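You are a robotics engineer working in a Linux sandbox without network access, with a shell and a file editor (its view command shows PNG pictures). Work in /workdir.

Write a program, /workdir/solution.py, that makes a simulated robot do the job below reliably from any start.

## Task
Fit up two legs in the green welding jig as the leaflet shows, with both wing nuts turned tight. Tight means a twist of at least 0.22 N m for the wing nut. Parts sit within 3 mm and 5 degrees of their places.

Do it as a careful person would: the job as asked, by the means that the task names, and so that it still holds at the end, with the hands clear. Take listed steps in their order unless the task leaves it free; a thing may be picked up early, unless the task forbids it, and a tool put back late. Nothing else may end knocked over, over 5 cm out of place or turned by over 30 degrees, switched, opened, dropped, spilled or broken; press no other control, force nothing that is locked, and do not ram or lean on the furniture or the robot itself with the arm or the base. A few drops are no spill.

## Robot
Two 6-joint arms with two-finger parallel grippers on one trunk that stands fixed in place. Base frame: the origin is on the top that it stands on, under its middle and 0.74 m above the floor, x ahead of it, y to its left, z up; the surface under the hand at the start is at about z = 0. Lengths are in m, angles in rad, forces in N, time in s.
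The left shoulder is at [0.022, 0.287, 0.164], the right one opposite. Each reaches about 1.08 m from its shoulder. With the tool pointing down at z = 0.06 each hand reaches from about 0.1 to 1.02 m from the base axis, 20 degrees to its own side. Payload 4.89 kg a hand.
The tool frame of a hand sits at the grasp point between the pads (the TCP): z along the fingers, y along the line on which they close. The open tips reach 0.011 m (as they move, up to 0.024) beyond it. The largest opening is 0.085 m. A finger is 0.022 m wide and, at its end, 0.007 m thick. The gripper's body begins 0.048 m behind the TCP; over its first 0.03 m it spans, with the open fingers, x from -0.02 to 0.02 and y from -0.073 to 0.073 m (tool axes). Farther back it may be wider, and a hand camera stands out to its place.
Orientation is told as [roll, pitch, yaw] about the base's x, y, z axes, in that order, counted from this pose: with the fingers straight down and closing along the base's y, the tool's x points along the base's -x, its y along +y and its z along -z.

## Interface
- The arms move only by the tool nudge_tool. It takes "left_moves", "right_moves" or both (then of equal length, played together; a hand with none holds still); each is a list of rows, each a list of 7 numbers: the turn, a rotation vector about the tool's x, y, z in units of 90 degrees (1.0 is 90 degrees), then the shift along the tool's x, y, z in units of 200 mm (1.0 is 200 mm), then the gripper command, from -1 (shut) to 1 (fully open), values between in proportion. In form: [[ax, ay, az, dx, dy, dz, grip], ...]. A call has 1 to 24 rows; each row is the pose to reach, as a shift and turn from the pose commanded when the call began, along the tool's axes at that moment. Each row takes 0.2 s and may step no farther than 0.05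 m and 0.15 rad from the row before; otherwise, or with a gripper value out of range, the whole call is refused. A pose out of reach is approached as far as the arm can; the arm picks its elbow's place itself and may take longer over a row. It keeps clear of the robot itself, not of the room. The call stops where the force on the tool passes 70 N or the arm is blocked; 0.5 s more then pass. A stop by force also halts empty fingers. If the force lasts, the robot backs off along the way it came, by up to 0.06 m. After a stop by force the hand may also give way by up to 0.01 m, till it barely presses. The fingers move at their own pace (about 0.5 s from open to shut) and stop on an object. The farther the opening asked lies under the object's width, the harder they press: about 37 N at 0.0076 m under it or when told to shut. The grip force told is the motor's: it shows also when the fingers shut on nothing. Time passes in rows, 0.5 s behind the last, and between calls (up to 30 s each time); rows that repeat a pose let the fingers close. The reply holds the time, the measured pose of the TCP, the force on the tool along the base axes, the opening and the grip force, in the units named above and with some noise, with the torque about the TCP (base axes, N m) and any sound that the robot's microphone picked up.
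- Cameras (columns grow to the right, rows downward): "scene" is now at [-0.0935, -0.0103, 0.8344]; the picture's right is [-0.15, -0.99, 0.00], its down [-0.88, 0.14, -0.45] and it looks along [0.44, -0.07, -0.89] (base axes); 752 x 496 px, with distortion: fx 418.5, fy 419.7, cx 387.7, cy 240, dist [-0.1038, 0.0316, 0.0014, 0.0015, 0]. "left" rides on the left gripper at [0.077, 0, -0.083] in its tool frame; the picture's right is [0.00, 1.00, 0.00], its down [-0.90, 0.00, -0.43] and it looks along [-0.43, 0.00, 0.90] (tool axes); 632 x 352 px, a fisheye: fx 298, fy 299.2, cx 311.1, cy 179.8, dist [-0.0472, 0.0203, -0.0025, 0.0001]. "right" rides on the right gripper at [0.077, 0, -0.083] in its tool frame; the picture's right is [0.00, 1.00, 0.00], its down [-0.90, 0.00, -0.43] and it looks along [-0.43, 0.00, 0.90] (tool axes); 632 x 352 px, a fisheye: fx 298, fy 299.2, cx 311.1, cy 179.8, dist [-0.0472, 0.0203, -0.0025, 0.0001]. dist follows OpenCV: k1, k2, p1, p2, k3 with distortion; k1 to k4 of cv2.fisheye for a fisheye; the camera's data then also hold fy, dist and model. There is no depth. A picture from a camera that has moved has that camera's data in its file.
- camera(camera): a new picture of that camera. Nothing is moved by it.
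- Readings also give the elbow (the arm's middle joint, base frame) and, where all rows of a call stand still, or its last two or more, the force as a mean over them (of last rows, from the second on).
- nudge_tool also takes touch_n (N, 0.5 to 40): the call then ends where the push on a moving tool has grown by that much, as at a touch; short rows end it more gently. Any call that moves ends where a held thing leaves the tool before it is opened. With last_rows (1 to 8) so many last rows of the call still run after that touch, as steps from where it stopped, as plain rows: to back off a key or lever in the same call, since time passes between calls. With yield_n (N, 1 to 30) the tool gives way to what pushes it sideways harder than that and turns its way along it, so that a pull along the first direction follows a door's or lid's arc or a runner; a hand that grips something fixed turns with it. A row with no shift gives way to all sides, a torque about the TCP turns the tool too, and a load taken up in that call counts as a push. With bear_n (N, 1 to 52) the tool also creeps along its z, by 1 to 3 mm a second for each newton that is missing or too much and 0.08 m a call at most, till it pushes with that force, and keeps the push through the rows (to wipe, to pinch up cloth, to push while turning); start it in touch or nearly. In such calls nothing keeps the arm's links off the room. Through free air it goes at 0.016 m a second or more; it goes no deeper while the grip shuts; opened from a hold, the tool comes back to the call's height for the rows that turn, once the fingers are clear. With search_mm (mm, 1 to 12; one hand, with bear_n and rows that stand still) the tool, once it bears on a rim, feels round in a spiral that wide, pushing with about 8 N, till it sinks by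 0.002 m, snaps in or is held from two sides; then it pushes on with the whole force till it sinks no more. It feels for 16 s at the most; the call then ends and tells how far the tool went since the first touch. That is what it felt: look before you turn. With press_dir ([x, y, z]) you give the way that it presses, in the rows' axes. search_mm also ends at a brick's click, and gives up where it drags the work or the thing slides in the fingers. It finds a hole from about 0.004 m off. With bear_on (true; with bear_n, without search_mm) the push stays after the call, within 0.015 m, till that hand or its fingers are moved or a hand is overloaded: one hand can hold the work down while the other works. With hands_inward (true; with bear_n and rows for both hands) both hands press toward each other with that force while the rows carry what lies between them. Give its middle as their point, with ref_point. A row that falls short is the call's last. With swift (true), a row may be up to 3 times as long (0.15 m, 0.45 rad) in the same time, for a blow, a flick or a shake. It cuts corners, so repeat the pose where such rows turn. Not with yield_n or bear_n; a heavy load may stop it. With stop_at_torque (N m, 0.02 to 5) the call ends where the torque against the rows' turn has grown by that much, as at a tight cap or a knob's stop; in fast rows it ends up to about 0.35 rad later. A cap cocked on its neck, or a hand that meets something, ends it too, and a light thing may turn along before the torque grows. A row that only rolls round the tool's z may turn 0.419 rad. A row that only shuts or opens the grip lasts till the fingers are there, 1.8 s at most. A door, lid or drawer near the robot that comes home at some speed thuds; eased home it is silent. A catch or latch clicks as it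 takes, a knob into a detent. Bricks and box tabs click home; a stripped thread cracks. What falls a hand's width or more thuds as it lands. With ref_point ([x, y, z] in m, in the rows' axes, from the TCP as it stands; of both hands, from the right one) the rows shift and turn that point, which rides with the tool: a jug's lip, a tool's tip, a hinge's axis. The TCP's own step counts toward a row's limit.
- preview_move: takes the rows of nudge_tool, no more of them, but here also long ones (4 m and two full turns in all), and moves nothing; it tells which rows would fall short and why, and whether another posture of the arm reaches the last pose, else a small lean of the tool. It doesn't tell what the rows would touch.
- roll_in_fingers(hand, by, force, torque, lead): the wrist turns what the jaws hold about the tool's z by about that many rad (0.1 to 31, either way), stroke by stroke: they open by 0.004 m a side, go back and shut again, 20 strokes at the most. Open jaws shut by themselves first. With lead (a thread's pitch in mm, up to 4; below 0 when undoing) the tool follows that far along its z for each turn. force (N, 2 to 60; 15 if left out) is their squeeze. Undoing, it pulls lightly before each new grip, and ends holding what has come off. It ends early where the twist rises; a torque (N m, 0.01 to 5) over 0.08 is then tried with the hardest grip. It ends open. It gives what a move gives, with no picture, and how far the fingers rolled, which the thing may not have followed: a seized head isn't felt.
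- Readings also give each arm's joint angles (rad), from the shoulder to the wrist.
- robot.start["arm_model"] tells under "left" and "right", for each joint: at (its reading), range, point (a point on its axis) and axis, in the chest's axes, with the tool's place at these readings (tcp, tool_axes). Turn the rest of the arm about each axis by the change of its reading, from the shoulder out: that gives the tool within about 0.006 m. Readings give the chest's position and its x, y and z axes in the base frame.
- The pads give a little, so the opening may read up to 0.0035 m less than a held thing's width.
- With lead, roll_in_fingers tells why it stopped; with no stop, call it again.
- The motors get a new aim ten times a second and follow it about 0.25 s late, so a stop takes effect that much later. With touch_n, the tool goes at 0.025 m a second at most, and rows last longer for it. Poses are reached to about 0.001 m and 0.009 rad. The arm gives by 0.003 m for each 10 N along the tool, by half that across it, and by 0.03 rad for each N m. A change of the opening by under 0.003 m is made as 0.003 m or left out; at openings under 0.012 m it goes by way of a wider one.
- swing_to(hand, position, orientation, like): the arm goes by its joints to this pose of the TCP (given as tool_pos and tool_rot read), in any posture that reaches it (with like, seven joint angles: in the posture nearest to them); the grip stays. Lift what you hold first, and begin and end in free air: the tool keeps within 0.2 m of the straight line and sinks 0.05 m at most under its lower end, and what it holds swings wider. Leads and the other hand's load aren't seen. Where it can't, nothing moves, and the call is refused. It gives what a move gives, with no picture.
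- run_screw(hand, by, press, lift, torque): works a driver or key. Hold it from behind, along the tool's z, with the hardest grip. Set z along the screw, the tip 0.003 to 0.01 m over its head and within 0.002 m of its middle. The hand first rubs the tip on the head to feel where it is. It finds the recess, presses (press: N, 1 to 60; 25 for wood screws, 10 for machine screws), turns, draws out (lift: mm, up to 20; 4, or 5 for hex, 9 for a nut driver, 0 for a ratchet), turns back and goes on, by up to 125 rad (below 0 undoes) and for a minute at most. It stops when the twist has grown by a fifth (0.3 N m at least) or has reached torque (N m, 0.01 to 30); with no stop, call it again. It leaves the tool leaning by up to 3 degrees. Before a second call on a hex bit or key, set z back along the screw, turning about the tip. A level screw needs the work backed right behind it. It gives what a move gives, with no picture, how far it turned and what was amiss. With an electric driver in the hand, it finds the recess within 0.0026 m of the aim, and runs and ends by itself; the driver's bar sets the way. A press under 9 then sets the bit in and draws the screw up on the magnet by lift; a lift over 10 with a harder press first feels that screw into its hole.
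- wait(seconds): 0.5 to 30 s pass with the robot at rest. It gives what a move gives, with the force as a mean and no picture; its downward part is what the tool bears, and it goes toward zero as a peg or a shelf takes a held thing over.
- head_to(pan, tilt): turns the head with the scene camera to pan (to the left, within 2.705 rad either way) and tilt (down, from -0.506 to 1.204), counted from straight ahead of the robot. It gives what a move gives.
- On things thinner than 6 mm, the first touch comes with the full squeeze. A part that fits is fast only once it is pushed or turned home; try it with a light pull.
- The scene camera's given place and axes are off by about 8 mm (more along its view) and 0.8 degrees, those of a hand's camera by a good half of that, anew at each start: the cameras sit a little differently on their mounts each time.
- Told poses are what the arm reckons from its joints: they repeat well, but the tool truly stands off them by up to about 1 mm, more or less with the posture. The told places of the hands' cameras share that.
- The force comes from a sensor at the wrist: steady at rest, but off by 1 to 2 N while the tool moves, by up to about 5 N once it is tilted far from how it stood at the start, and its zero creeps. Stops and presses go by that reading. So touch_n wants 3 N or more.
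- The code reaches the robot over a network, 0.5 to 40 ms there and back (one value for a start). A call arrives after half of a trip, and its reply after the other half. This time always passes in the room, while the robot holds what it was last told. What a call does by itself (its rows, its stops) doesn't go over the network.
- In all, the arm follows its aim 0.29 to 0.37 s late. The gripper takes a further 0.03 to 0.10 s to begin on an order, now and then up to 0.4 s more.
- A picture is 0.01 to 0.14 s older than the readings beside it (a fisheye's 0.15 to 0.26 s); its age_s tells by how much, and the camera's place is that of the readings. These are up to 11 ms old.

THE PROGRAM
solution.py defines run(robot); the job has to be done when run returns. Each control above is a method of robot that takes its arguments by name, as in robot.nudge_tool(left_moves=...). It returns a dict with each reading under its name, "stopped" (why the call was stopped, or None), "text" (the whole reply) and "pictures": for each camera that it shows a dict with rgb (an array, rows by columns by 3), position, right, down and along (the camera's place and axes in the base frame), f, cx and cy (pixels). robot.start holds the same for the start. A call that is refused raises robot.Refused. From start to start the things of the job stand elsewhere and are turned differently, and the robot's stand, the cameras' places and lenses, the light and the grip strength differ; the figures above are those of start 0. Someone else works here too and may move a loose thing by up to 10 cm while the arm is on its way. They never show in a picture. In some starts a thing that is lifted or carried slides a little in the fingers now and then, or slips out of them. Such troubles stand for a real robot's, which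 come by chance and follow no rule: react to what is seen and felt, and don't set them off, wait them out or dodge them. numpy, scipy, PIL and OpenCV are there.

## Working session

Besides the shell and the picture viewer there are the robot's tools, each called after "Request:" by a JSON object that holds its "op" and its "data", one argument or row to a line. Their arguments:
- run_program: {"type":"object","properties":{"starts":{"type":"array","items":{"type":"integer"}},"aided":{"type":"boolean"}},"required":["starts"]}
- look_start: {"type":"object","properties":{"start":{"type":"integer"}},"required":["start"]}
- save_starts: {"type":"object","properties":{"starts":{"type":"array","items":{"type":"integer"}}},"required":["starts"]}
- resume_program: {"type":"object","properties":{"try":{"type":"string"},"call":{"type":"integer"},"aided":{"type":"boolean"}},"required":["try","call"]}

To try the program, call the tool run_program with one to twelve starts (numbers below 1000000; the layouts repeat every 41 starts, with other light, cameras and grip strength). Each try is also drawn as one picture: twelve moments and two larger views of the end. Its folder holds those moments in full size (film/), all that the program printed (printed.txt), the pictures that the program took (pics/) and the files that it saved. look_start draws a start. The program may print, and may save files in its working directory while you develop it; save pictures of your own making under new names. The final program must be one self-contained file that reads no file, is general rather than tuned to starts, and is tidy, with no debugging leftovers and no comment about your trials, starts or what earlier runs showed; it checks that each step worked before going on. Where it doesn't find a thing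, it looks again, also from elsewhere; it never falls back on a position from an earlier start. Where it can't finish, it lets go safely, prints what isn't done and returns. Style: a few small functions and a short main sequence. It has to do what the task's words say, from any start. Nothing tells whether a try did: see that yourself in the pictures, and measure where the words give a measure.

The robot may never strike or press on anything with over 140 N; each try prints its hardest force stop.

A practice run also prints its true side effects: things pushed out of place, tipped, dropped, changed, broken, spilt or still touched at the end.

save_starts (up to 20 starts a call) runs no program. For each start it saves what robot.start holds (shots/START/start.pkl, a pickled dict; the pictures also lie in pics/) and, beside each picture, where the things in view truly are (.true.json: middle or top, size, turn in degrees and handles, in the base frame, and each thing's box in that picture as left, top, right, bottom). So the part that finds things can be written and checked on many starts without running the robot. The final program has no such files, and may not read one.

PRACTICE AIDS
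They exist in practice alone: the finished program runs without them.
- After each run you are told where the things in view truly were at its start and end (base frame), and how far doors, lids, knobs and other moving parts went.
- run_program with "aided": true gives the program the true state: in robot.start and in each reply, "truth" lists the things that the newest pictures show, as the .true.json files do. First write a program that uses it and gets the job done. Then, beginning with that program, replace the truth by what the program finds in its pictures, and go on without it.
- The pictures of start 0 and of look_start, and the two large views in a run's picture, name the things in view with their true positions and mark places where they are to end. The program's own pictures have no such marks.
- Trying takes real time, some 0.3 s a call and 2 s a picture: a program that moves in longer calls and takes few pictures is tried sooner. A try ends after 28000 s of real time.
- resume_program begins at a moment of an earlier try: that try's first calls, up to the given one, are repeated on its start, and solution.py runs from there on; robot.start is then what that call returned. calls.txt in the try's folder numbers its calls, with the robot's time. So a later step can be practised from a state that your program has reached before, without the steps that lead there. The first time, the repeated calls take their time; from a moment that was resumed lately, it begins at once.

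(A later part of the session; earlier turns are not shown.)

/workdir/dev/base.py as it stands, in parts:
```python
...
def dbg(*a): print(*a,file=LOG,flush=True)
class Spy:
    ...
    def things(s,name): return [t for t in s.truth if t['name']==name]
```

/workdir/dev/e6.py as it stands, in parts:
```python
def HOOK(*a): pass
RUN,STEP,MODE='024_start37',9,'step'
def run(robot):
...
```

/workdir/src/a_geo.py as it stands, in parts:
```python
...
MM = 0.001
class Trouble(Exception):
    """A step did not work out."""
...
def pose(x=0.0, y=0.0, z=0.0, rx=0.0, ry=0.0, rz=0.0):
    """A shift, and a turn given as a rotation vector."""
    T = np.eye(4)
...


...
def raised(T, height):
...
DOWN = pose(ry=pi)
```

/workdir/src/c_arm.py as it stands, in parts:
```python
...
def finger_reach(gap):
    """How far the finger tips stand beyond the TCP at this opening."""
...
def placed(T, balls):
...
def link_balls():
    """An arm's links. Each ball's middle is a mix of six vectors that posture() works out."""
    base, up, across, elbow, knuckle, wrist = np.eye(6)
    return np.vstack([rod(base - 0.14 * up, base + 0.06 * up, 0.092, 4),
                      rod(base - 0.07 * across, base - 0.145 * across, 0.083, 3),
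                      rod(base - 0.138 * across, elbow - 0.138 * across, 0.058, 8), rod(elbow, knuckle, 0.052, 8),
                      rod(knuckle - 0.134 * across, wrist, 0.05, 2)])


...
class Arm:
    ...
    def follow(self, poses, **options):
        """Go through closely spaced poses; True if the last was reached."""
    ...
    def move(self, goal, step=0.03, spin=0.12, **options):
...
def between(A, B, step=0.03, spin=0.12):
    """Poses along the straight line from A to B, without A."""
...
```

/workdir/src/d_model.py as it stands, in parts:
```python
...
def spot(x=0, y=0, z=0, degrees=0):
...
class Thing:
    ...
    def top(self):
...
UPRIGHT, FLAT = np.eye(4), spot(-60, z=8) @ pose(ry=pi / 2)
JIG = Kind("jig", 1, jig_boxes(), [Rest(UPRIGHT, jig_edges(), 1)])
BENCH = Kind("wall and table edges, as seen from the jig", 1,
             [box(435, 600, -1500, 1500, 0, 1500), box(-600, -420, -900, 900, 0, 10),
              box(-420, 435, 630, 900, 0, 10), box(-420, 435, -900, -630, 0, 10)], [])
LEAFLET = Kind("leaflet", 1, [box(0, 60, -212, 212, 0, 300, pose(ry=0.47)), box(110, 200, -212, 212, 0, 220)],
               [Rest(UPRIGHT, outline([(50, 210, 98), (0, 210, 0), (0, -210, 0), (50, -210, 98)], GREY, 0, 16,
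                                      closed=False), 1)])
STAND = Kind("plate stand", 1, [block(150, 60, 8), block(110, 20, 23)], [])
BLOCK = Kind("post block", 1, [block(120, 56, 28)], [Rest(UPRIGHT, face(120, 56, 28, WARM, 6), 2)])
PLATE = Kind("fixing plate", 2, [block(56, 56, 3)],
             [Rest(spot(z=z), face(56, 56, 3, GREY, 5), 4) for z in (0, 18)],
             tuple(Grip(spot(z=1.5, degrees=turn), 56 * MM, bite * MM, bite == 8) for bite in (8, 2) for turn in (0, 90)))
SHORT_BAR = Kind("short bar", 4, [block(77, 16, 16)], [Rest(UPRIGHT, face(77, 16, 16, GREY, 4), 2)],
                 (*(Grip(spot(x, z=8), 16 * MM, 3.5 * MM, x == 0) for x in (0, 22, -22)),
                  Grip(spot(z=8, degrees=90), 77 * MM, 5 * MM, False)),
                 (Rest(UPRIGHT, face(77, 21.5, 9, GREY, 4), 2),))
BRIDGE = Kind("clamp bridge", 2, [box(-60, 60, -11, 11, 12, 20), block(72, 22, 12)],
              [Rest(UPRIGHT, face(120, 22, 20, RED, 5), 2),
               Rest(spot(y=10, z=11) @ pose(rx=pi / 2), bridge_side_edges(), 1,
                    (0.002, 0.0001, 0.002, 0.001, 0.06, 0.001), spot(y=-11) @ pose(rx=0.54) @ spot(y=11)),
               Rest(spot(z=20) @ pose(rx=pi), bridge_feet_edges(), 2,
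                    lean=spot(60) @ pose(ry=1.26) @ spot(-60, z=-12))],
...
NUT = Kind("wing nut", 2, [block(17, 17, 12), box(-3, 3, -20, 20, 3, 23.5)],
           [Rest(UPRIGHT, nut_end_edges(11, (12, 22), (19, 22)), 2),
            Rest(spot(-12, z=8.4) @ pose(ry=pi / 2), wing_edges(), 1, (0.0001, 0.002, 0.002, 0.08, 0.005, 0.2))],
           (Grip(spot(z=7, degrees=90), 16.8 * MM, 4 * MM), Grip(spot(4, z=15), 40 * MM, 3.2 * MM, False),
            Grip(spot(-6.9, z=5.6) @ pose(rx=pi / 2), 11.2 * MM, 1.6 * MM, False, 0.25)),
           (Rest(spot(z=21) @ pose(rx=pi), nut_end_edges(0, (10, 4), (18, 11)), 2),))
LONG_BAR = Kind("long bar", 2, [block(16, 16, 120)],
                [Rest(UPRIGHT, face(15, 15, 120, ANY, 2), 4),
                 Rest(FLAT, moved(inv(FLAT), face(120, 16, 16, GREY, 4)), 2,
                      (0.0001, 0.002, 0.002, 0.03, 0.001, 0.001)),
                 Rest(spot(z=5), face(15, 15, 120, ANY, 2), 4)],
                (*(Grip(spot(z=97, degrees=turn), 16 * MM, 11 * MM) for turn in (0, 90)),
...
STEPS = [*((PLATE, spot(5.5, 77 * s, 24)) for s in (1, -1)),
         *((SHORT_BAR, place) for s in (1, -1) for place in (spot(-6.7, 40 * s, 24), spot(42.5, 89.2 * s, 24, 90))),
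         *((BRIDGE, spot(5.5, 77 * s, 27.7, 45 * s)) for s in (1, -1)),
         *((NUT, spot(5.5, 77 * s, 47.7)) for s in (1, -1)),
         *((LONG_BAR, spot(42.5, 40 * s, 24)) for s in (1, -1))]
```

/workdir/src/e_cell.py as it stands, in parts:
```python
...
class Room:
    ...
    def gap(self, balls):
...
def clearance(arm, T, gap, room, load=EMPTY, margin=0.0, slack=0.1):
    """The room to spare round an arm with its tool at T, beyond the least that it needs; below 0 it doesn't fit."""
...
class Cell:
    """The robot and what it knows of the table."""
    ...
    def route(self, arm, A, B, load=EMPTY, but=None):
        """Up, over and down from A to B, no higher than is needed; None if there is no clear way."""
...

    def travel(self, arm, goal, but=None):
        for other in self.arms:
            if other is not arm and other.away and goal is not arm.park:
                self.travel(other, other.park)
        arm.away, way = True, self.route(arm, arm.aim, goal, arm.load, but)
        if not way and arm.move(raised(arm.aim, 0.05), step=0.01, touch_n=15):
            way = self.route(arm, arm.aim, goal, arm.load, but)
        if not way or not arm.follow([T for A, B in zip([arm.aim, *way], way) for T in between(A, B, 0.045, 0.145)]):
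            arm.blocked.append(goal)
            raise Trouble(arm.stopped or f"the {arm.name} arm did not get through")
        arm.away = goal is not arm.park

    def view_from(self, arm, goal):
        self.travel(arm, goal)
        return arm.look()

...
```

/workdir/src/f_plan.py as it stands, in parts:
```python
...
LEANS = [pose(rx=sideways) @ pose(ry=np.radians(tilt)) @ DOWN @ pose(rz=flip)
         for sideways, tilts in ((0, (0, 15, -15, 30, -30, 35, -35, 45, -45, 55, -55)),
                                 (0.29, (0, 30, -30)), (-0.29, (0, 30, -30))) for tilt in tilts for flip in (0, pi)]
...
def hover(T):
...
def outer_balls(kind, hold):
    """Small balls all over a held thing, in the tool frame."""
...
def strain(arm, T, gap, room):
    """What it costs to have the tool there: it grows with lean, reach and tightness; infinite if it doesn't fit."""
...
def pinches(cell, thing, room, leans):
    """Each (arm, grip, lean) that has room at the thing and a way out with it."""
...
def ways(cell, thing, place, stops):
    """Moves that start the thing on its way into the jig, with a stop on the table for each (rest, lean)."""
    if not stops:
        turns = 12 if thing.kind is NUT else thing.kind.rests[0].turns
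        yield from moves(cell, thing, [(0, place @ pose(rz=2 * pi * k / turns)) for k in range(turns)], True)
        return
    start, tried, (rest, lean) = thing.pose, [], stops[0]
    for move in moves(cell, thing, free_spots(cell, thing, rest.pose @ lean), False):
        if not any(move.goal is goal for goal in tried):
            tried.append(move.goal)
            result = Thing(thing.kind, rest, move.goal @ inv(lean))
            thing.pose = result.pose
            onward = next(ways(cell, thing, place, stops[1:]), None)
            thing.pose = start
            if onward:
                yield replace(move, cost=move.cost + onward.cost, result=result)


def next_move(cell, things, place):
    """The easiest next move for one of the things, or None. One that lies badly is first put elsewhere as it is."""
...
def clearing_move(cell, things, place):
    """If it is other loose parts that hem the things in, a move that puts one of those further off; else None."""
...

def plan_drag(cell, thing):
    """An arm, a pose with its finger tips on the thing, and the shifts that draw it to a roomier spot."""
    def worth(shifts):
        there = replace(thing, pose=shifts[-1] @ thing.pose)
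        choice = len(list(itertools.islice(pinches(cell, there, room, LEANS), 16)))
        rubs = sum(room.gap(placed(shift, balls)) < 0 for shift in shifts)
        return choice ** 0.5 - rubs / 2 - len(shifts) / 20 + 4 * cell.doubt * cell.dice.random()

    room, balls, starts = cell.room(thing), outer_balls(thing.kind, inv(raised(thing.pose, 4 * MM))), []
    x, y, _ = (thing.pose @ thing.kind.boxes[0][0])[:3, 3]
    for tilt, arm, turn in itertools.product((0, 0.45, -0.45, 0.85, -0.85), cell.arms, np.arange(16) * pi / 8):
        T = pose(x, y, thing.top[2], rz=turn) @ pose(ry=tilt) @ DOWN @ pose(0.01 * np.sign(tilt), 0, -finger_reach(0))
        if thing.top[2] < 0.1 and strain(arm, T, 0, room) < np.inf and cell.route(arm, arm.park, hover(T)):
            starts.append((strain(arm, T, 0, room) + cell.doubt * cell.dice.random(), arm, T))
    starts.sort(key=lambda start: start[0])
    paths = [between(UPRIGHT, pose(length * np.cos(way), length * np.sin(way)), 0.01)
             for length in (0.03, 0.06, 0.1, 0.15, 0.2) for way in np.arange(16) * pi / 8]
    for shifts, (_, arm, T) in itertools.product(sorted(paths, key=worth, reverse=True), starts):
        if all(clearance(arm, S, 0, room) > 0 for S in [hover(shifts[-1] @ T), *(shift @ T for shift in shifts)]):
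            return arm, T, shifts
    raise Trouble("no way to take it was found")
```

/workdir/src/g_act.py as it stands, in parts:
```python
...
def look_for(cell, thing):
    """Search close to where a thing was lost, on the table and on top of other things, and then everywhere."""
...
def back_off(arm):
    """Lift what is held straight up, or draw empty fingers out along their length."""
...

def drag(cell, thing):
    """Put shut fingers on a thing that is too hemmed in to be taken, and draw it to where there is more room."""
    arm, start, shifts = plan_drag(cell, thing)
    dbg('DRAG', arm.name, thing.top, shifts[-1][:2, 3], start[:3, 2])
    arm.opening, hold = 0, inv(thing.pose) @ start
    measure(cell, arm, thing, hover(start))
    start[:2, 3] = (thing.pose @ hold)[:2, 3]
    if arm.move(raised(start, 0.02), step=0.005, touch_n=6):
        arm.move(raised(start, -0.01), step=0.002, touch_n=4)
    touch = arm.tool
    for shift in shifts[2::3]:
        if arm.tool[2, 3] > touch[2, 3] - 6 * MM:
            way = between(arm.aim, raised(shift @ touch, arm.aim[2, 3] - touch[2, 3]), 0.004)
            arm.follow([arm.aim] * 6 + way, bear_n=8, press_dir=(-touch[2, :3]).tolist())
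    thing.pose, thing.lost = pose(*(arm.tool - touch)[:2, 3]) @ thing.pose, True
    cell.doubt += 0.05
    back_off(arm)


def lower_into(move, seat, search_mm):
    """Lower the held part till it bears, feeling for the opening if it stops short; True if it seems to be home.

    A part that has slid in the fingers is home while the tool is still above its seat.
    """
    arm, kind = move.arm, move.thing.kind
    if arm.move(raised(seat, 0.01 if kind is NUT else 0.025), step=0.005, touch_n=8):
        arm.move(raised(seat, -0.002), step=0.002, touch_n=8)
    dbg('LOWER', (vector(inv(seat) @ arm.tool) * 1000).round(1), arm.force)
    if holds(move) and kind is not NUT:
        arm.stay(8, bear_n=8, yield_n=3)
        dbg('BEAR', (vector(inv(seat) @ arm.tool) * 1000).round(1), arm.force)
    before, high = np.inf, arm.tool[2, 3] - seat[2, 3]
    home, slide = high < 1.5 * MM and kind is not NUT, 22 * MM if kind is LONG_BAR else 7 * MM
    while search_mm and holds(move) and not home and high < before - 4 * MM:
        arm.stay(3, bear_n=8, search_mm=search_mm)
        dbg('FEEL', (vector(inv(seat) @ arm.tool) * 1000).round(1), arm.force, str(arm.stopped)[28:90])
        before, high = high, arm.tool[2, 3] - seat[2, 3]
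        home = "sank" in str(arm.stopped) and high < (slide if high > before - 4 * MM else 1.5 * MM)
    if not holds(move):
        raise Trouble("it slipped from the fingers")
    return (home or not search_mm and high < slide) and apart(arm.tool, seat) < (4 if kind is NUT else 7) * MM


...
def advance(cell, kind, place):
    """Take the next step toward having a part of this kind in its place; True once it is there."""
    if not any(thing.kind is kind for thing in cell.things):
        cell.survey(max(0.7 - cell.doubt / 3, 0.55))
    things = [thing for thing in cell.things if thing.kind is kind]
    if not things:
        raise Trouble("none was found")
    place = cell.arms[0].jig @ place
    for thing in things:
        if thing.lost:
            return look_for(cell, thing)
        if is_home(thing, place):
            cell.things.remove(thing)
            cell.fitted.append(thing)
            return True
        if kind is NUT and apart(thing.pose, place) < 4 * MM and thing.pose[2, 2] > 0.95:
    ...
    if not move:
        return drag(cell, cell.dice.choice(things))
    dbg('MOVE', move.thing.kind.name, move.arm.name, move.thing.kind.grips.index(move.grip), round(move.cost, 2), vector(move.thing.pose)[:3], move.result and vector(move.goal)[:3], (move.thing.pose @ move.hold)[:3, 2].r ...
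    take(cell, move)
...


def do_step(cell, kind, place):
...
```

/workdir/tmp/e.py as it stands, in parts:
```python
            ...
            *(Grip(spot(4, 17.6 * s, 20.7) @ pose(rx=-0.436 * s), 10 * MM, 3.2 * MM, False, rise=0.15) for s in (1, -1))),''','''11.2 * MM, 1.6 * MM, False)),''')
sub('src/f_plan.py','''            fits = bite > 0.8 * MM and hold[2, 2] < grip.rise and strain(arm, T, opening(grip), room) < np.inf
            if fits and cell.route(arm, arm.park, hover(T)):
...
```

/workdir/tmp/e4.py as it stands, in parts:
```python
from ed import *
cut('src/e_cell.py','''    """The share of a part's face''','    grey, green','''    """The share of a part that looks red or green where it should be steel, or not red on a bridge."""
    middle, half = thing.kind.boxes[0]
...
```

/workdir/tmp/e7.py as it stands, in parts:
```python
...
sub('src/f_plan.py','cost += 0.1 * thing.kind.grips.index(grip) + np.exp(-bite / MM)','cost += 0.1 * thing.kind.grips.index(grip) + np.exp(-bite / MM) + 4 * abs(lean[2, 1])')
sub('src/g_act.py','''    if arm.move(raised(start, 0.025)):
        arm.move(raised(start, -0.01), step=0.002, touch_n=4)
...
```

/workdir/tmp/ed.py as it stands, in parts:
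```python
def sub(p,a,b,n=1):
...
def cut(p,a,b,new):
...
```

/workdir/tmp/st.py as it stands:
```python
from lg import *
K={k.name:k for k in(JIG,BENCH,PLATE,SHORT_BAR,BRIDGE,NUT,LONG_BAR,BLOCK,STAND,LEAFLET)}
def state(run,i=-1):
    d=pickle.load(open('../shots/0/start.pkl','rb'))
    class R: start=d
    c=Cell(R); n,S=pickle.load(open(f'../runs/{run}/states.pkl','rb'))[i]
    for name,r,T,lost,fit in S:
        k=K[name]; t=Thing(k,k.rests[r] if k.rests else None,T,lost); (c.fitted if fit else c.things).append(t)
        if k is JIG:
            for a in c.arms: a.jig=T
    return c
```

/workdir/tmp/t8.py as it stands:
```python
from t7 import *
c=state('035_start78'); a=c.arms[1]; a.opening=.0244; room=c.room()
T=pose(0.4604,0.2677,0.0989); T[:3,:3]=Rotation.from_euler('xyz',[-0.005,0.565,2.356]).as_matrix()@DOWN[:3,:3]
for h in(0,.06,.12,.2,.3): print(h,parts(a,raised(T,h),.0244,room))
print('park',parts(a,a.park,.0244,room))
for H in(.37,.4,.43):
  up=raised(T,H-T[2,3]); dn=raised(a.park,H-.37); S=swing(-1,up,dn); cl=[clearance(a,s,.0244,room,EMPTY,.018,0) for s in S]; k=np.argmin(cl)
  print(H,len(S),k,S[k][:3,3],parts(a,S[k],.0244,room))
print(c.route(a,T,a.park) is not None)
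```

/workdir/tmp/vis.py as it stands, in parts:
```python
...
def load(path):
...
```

```bash
cd /workdir/tmp; python3 - <<'E'
from ed import *
sub('src/c_arm.py','base + 0.06 * up, 0.092, 4)','base + 0.06 * up, (0.084, 0.092, 0.092, 0.092), 4)')
cut('src/f_plan.py','def plan_drag(',None,'''def plan_push(cell, thing):
    """An arm, and poses in which its shut fingers push the thing to a roomier spot."""
    def worth(shifts):
        there = replace(thing, pose=shifts[-1] @ thing.pose)
        choice = len(list(itertools.islice(pinches(cell, there, others, LEANS), 16)))
        rubs = sum(others.gap(placed(shift, balls)) < 0 for shift in shifts)
        return choice ** 0.5 - rubs / 2 - len(shifts) / 20 + 4 * cell.doubt * cell.dice.random()

    room, others, middle = cell.room(), cell.room(thing), (thing.pose @ thing.kind.boxes[0][0])[:3, 3]
    balls, height = outer_balls(thing.kind, inv(raised(thing.pose, 4 * MM))), max(middle[2] - 5 * MM, 1.5 * MM)
    paths = [between(UPRIGHT, pose(length * np.cos(angle), length * np.sin(angle)), 0.01)
             for length in (0.045, 0.08, 0.12) for angle in np.arange(16) * pi / 8 if thing.top[2] < 0.1]
    for shifts in sorted(paths, key=worth, reverse=True):
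        way = shifts[0][:3, 3] / norm(shifts[0][:3, 3])
        x, y, _ = middle + way * (((balls[:, :3] - middle) @ way).min() - 0.018)
        for tilt, arm, turn in itertools.product((0, 0.45, -0.45, 0.8, -0.8, 1), cell.arms, np.arange(16) * pi / 8):
            T = pose(x, y, height + 0.01 * abs(tilt), rz=turn) @ pose(ry=tilt) @ DOWN @ pose(z=-finger_reach(0))
            poses = [T, *(shift @ T for shift in shifts)]
            if (T[:3, 2] @ way > -0.15 and strain(arm, T, 0, room) < np.inf
                    and all(clearance(arm, S, 0, others) > 0 for S in poses)
                    and all(cell.route(arm, hover(S), arm.park) for S in (T, poses[-1]))):
                return arm, poses
    raise Trouble("no way to take it was found")
''')
cut('src/g_act.py','def drag(','def lower_into','''def push(cell, thing):
    """Move a thing that is too hemmed in to be taken to where there is more room."""
    arm, poses = plan_push(cell, thing)
    dbg('PUSH', arm.name, thing.top, (poses[-1] - poses[0])[:2, 3], poses[0][:3, 2])
    arm.opening = 0
    cell.travel(arm, hover(poses[0]))
    if arm.move(raised(poses[0], 0.03)) and arm.move(poses[0], step=0.004, touch_n=6):
        arm.follow(poses, touch_n=8)
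    thing.pose, thing.lost = pose(*(arm.tool - poses[0])[:2, 3]) @ thing.pose, True
    cell.doubt += 0.05
    back_off(arm)


''')
sub('src/g_act.py','return drag(cell','return push(cell')
sub('src/f_plan.py','''        if not any(move.goal is goal for goal in tried):
            tried.append(move.goal)
''','''        above = hover(move.goal @ move.hold)
        if not any(move.goal is goal for goal in tried) and cell.route(move.arm, above, move.arm.park):
            tried.append(move.goal)
''')
cut('src/e_cell.py','    def travel(','    def view_from','''    def detour(self, arm, goal, but):
        """A route from where the arm is; if there is no direct one, then by a stop over the middle of the table."""
        way = self.route(arm, arm.aim, goal, arm.load, but)
        for x, y, z, turn in [] if way else self.dice.uniform((0.25, -0.3, 0.12, -2), (0.5, 0.3, 0.35, 2), (20, 4)):
            stop = pose(x, y, z, rz=turn) @ DOWN
            first = self.route(arm, arm.aim, stop, arm.load, but)
            if second := first and self.route(arm, stop, goal, arm.load, but):
                return first + second
        return way

    def travel(self, arm, goal, but=None):
        for other in self.arms:
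            if other is not arm and other.away and goal is not arm.park:
                self.travel(other, other.park)
        arm.away, way = True, self.detour(arm, goal, but)
        if not way and arm.move(raised(arm.aim, 0.05), step=0.01, touch_n=15):
            way = self.detour(arm, goal, but)
        if not way or not arm.follow([T for A, B in zip([arm.aim, *way], way) for T in between(A, B, 0.045, 0.145)]):
            arm.blocked.append(goal)
            raise Trouble(arm.stopped or f"the {arm.name} arm did not get through")
        arm.away = goal is not arm.park

''')
E
cat >> t8.py <<'E'
a.aim=T
for k in range(5): w=c.detour(a,a.park,None); print(w and len(w))
E
python3 t8.py | tail -5
cat > t5.py <<'E'
from st import *
import time
for run in('024_start37','035_start18'):
  c=state(run); J=c.arms[0].jig; c.things.append(Thing(BENCH,None,J))
  t=[t for t in c.things if t.kind is NUT][0]
  if '37' in run: t.pose=pose(-.002,.007)@t.pose
  m=next_move(c,[t],J@STEPS[9][1]) or clearing_move(c,[t],J@STEPS[9][1])
  print(m and (m.thing.kind.name,m.arm.name,m.thing.kind.grips.index(m.grip),m.cost,m.goal[:3,3],(m.thing.pose@m.hold)[:3,2]))
  t0=time.time(); a,P=plan_push(c,t); print(a.name,t.top,P[0][:3,3],P[0][:3,2],(P[-1]-P[0])[:2,3],time.time()-t0)
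E
python3 t5.py
```

```text
69
31
28
52
69
('long bar', 'right', 0, np.float64(0.2077704427338868), array([ 0.42, -0.48,  0.  ]), array([-0.134 , -0.2215, -0.9659]))
right [ 0.1706 -0.3532  0.01  ] [ 0.2106 -0.3405  0.0265] [-0.     -0.8415 -0.5403] [-0.045  0.   ] 3.9364116191864014
('wing nut', 'right', 2, np.float64(2.888178252120996), array([ 0.368 , -0.42  ,  0.0084]), array([-0.2755, -0.6512, -0.7071]))
right [ 0.1523 -0.3471  0.01  ] [ 0.1295 -0.3188  0.0283] [-0.2745 -0.6628 -0.6967] [ 0.1109 -0.0459] 7.082987546920776
```

```bash
cd /workdir/tmp; python3 - <<'E'
from ed import *
sub('src/f_plan.py','''        return choice ** 0.5 - rubs / 2 - len(shifts) / 20 + 4 * cell.doubt * cell.dice.random()
''','''        return choice and 2 + choice ** 0.5 - rubs / 2 - len(shifts) / 20 + 4 * cell.doubt * cell.dice.random()
''')
sub('src/f_plan.py','''    for shifts in sorted(paths, key=worth, reverse=True):
''','''    for merit, shifts in sorted(((worth(shifts), shifts) for shifts in paths), key=lambda item: -item[0]):
''')
sub('src/f_plan.py','''            if (T[:3, 2] @ way > -0.15 and strain''','''            if (merit > 0 and T[:3, 2] @ way > -0.15 and strain''')
E
cat > t5.py <<'E'
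from st import *
import time
for run in('024_start37',):
  c=state(run); J=c.arms[0].jig; c.things.append(Thing(BENCH,None,J))
  t=[t for t in c.things if t.kind is NUT][0]
  if '37' in run: t.pose=pose(-.002,.007)@t.pose
  t0=time.time(); a,P=plan_push(c,t); print(a.name,t.top,P[0][:3,3],P[0][:3,2],(P[-1]-P[0])[:2,3],time.time()-t0)
E
python3 t5.py 2>&1 | tail -1
cat > ../dev/e6.py <<'E'
def HOOK(*a): pass
RUN,STEP,MODE='035_start18',9,'push'
def run(robot):
    robot=Spy(robot); c=Cell(robot)
    K={k.name:k for k in(JIG,BENCH,PLATE,SHORT_BAR,BRIDGE,NUT,LONG_BAR,BLOCK,STAND,LEAFLET)}
    for name,r,T,lost,fit in pickle.load(open(f'/workdir/runs/{RUN}/states.pkl','rb'))[-1][1]:
        k=K[name]; t=Thing(k,k.rests[r] if k.rests else None,T,lost); (c.fitted if fit else c.things).append(t)
    A=pickle.load(open(f'/workdir/runs/{RUN}/log.pkl','rb'))[1]
    for a in c.arms: a.lens_error,a.jig=A[a.name]
    t=[t for t in c.things if t.kind is STEPS[STEP][0]][0]
    c.arms[0].away=False
    if MODE=='push':
        push(c,t); look_for(c,t); print(robot.things('wing nut')[0]['centre'])
    for kind,place in STEPS[STEP:STEP+1]: print(kind.name,do_step(c,kind,place))
E
cd ..; ./build.sh dev/base.py dev/e6.py
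```

```text
lg.Trouble: no way to take it was found
1257 solution.py
```

Request:
{"op": "resume_program", "data": {
  "try": "035_start18",
  "call": 414,
  "aided": true
}}

```text
start 18: the program ran to its end; ended at 1490 s after 276 calls; force stops 0; side effects: none; picture: runs/037_start18/film.png
truly, at the start (base frame, m): fixing plate middle [0.472, 0.257, 0.02], turned -108.0 degrees; short bar middle [0.225, 0.306, 0.008], turned -103.0 degrees; short bar middle [0.154, 0.245, 0.008], turned -63.0 degrees; long bar middle [0.476, -0.197, 0.065], turned -112.0 degrees; clamp bridge middle [0.442, -0.374, 0.01], turned -126.0 degrees; fixing plate middle [0.444, 0.172, 0.02], turned -108.0 degrees; short bar middle [0.261, 0.206, 0.008], turned -102.0 degrees; short bar middle [0.173, 0.101, 0.008], turned -82.0 degrees; long bar middle [0.453, -0.252, 0.065], turned -112.0 degrees; clamp bridge middle [0.17, 0.025, 0.01], turned 38.0 degrees; wing nut middle [0.268, -0.363, 0.009], turned 52.0 degrees; wing nut middle [0.153, -0.346, 0.009], turned 67.0 degrees; leaflet middle [0.663, -0.043, 0.133], turned -90.0 degrees; post block middle [0.465, -0.224, 0.014], turned -112.0 degrees; plate stand middle [0.458, 0.214, 0.012], turned -108.0 degrees
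truly, at the end (base frame, m): fixing plate middle [0.343, 0.027, 0.026], turned -90.0 degrees; short bar middle [0.33, -0.09, 0.032], turned -90.0 degrees; short bar middle [0.38, -0.139, 0.032], turned 0.0 degrees; long bar middle [0.476, -0.197, 0.065], turned -112.0 degrees; clamp bridge middle [0.342, 0.028, 0.038], turned -135.0 degrees; fixing plate middle [0.343, -0.127, 0.026], turned -90.0 degrees; short bar middle [0.33, -0.01, 0.032], turned 90.0 degrees; short bar middle [0.38, 0.039, 0.032], turned 180.0 degrees; long bar middle [0.453, -0.252, 0.065], turned -112.0 degrees; clamp bridge middle [0.342, -0.127, 0.038], turned 135.0 degrees; wing nut middle [0.343, 0.027, 0.06], turned 88.0 degrees; wing nut middle [0.178, -0.4, 0.008], turned 10.0 degrees; post block middle [0.465, -0.224, 0.014], turned -112.0 degrees; plate stand middle [0.458, 0.214, 0.012], turned -108.0 degrees
[0.343, 0.027, 0.06]
wing nut False
```

```bash
cd /workdir/runs/037_start18; grep -v -E 'camera|wait|FOUND.* 0\.[0-6]' dev.txt | head -14 | cut -c1-300; grep -E '^(MOVE|TROUBLE|PUSH|SET|FOUND.* 0\.[7-9])' dev.txt | cut -c1-130 | head -40
```

```text
PUSH right [ 0.1523 -0.3471  0.01  ] [ 0.1109 -0.0459] [-0.2745 -0.6628 -0.6967]
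#1 t830.5 nudge r 14  [0.1392, -0.2919, 0.0865] [-0.002, 0.799, 1.173] F [-0.7, -0.4, 1.4] T [0.17, -0.14, 0.08] gap 0.0 20.8
#2 t831.4 nudge r 2  [0.1314, -0.3129, 0.0638] [-0.002, 0.796, 1.173] F [-1.1, -0.6, 1.1] T [0.16, -0.14, 0.08] gap 0.0 20.2 right hand out of reach, approached as far as the arm can: row 2 (row 2: the arm would meet the robot's body; short by 0.009 m and 0.0 rad)
#3 t833.6 nudge r 8  [0.1422, -0.2855, 0.1219] [-0.004, 0.794, 1.173] F [-1.2, -1.0, 0.4] T [0.16, -0.13, 0.07] gap 0.0 20.9
#4 t838.1 nudge r 19  [0.2137, -0.3312, 0.165] [0.27, 0.139, 1.117] F [-1.2, -0.2, 0.4] T [0.01, -0.18, -0.03] gap 0.0 20.5
#7 t841.0 nudge r 6  [0.2347, -0.3311, 0.1699] [0.304, 0.002, 1.569] F [-0.7, -0.2, 0.3] T [0.01, -0.13, -0.01] gap 0.0 20.8
#10 t844.6 nudge r 10  [0.2141, -0.2862, 0.1899] [-0.002, 0.002, 2.037] F [-0.2, -0.4, -0.3] T [0.05, -0.03, -0.01] gap 0.0 20.5
#13 t847.5 nudge r 6  [0.1673, -0.2382, 0.1898] [0.009, 0.0, 2.512] F [-0.1, -0.7, 0.5] T [0.1, -0.01, -0.01] gap 0.0 19.7
#16 t851.3 nudge r 11  [0.1888, -0.267, 0.1896] [0.002, -0.001, 1.414] F [-0.4, 0.2, 0.3] T [-0.02, -0.05, -0.02] gap 0.0 20.1
MOVE wing nut right 2 2.91 [ 0.1402 -0.3423  0.0084] [ 0.368  -0.42    0.0084] [-0.28 -0.65 -0.71]
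#19 t863.4 nudge r 11  [0.2392, -0.3005, 0.0959] [0.115, 0.285, 1.182] F [-0.3, -0.5, 1.2] T [0.1, -0.07, 0.0] gap 0.0228 0.0
#22 t867.7 nudge r 13  [0.1632, -0.3035, 0.0897] [-0.003, 0.782, 1.168] F [-0.7, -0.8, 1.4] T [0.21, -0.14, 0.04] gap 0.0228 0.1
MEASURE wing nut 0.93 0.94 [ 0.   0.   0.3 -7.7  0.1 12.7]
#25 t869.8 nudge r 2  [0.153, -0.3255, 0.0661] [0.0, 0.784, 1.177] F [-0.8, -0.7, 1.1] T [0.17, -0.12, 0.06] gap 0.0228 0.0 right hand out of reach, approached as far as the arm can: row 2 (row 2: the arm would meet the robot's body; short by 0.006 m and 0.0 rad)
PUSH right [ 0.1523 -0.3471  0.01  ] [ 0.1109 -0.0459] [-0.2745 -0.6628 -0.6967]
FOUND wing nut 1 0.95 [ 0.153  -0.3477  0.01  ] True
MOVE wing nut right 2 2.91 [ 0.1402 -0.3423  0.0084] [ 0.368  -0.42    0.0084] [-0.28 -0.65 -0.71]
TROUBLE wing nut the fingers met something on the way down
MOVE wing nut right 2 3.06 [ 0.1404 -0.3423  0.0084] [ 0.368  -0.42    0.0084] [-0.27 -0.65 -0.71]
TROUBLE wing nut the fingers met something on the way down
MOVE wing nut right 2 3.07 [ 0.1403 -0.342   0.0084] [ 0.368  -0.42    0.0084] [-0.33 -0.75 -0.57]
TROUBLE wing nut the fingers met something on the way down
MOVE wing nut right 2 4.08 [ 0.1405 -0.3428  0.0084] [ 0.4885 -0.4715  0.0084] [-0.26 -0.66 -0.71]
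TROUBLE wing nut the fingers met something on the way down
MOVE wing nut right 2 4.25 [ 0.1406 -0.3426  0.0084] [ 0.38   -0.408   0.0084] [-0.31 -0.76 -0.57]
TROUBLE wing nut the fingers met something on the way down
MOVE wing nut right 2 4.2 [ 0.1407 -0.3424  0.0084] [ 0.4715 -0.4715  0.0084] [-0.27 -0.65 -0.71]
TROUBLE wing nut the fingers met something on the way down
PUSH right [ 0.1533 -0.3482  0.01  ] [ 0.1109 -0.0459] [-0.2745 -0.6628 -0.6967]
FOUND wing nut 1 0.96 [ 0.1528 -0.3478  0.01  ] True
PUSH right [ 0.1528 -0.3478  0.01  ] [ 0.0849 -0.0849] [-0.5072 -0.5072 -0.6967]
FOUND wing nut 1 0.76 [ 0.1776 -0.4027  0.01  ] True
MOVE wing nut right 2 2.19 [ 0.1752 -0.389   0.0084] [ 0.38   -0.428   0.0084] [-0.56 -0.1  -0.82]
TROUBLE wing nut it is not where it was
FOUND wing nut 1 0.79 [ 0.1765 -0.403   0.01  ] True
MOVE wing nut right 2 2.32 [ 0.1739 -0.3894  0.0084] [ 0.4715 -0.4715  0.0084] [-0.56 -0.11 -0.82]
TROUBLE wing nut it is not where it was
FOUND wing nut 1 0.71 [ 0.1763 -0.403   0.01  ] True
FOUND wing nut False 0.71 [ 0.1762 -0.4033  0.0102] True
MOVE wing nut right 2 2.25 [ 0.1723 -0.3899  0.0092] [ 0.38   -0.428   0.0084] [-0.55 -0.16 -0.82]
TROUBLE wing nut it is not where it was
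FOUND wing nut 1 0.78 [ 0.1766 -0.4028  0.01  ] True
MOVE wing nut right 2 2.18 [ 0.1742 -0.3891  0.0084] [ 0.3715 -0.4315  0.0084] [-0.57 -0.1  -0.82]
TROUBLE wing nut it is not where it was
FOUND wing nut 1 0.76 [ 0.1765 -0.403   0.01  ] True
MOVE wing nut right 2 2.31 [ 0.1737 -0.3894  0.0084] [ 0.4715 -0.4715  0.0084] [-0.56 -0.11 -0.82]
TROUBLE wing nut it is not where it was
FOUND wing nut 1 0.74 [ 0.1762 -0.4028  0.01  ] True
FOUND wing nut False 0.74 [ 0.1763 -0.4036  0.01  ] True
MOVE wing nut right 2 2.62 [ 0.1724 -0.3902  0.0089] [ 0.2715 -0.4715  0.0084] [-0.55 -0.16 -0.82]
TROUBLE wing nut it is not where it was
FOUND wing nut 1 0.76 [ 0.1763 -0.4023  0.01  ] True
MOVE wing nut right 2 2.18 [ 0.174  -0.3886  0.0084] [ 0.38   -0.428   0.0084] [-0.57 -0.09 -0.82]
TROUBLE wing nut it is not where it was
```

```bash
cd /workdir/runs/037_start18; grep MEASURE dev.txt | sed -n 7,11p; grep -B7 -m1 'not where' dev.txt | cut -c1-120; ls pics | tail -4; ls pics | wc -l
```

```text
MEASURE wing nut 0.55 0.31 [  0.    0.6  -0.5  -6.6   0.2 -28.8]
MEASURE wing nut 0.54 0.4 [  -0.    -1.4    2.3 -171.7    1.7   15.9]
MEASURE wing nut 0.51 0.48 [ 1.3  0.8  0.4  4.  19.1  7.9]
MEASURE wing nut 0.54 0.36 [  0.   -0.5  -0.5 -41.4  -0.7 -14.6]
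MEASURE wing nut 0.54 0.37 [ -0.    0.6   0.1 -46.1  -1.2  -5.6]
#115 t1123.8 wait r 0 {'seconds': 0.5} [0.2481, -0.3446, 0.1035] [0.292, -0.054, 1.746] F [-0.6, -0.8, 1.1] T [0.1, -0.1
#116 camera {'camera': 'right'}
#117 t1128.8 nudge r 22  [0.2283, -0.3688, 0.1028] [-0.363, 0.291, -0.784] F [-0.7, -0.7, 0.8] T [0.09, -0.13, -0.03] ga
#118 t1133.4 nudge r 20  [0.2109, -0.3879, 0.0967] [0.0, -0.609, -2.96] F [-1.2, -1.2, 0.9] T [0.17, -0.21, -0.1] gap 0.
#119 t1134.4 wait r 0 {'seconds': 0.5} [0.2108, -0.3878, 0.0969] [0.0, -0.609, -2.96] F [-1.0, -1.2, 1.2] T [0.18, -0.22
#120 camera {'camera': 'right'}
MEASURE wing nut 0.55 0.31 [  0.    0.6  -0.5  -6.6   0.2 -28.8]
TROUBLE wing nut it is not where it was
745_right.json
745_right.png
749_right.json
749_right.png
154
```

```bash
cd /workdir/runs/037_start18; ls pics | grep png | sed -n 30,38p | tr '\n' ' '; python3 - <<'E'
import cv2,glob,json,numpy as np
F=sorted(glob.glob('pics/*_right.png'))
import re
calls=[int(l.split()[0][1:]) for l in open('dev.txt') if ' camera ' in l]
off=len(F)-len(calls); i=calls.index(116)+off
ims=[cv2.imread(f) for f in F[i-2:i+2]]
cv2.imwrite('../../tmp/a.png',np.vstack([np.hstack(ims[:2]),np.hstack(ims[2:])]))
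E
```

```text
588_right.png 592_right.png 595_right.png 598_right.png 601_right.png 604_right.png 608_right.png 612_right.png 616_right.png 
```

View /workdir/tmp/a.png

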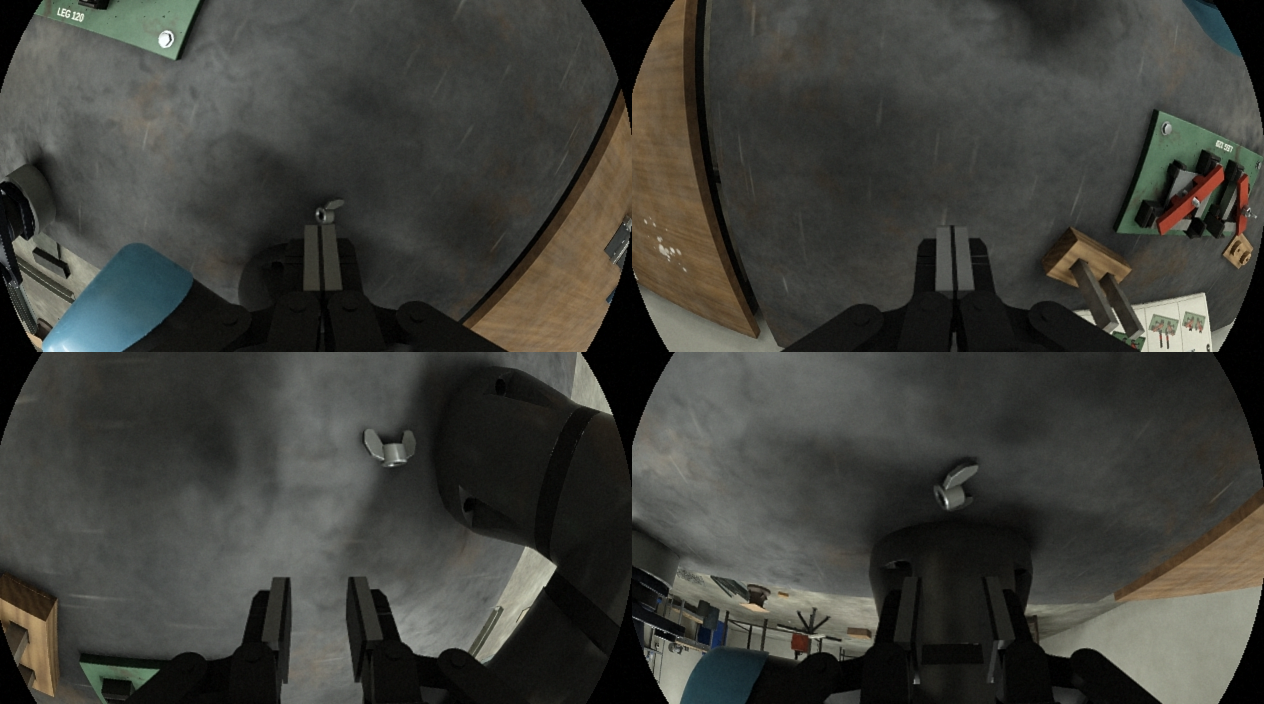

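```bash
cd /workdir && ls && wc -l src/*.py dev/*.py && cat build.sh
```

```text
__pycache__
build.sh
dev
pics
runs
shots
solution.py
src
start0
tmp
   54 src/a_geo.py
  175 src/b_vis.py
  156 src/c_arm.py
  172 src/d_model.py
  185 src/e_cell.py
  182 src/f_plan.py
  296 src/g_act.py
   23 dev/base.py
   47 dev/e1.py
   25 dev/e2.py
   11 dev/e3.py
   24 dev/e4.py
    7 dev/e5.py
   14 dev/e6.py
   20 dev/e7.py
   43 dev/hook.py
 1434 total
#!/bin/bash
cd /workdir; cat src/*.py $@ > solution.py; python3 -m py_compile solution.py && wc -l solution.py
```

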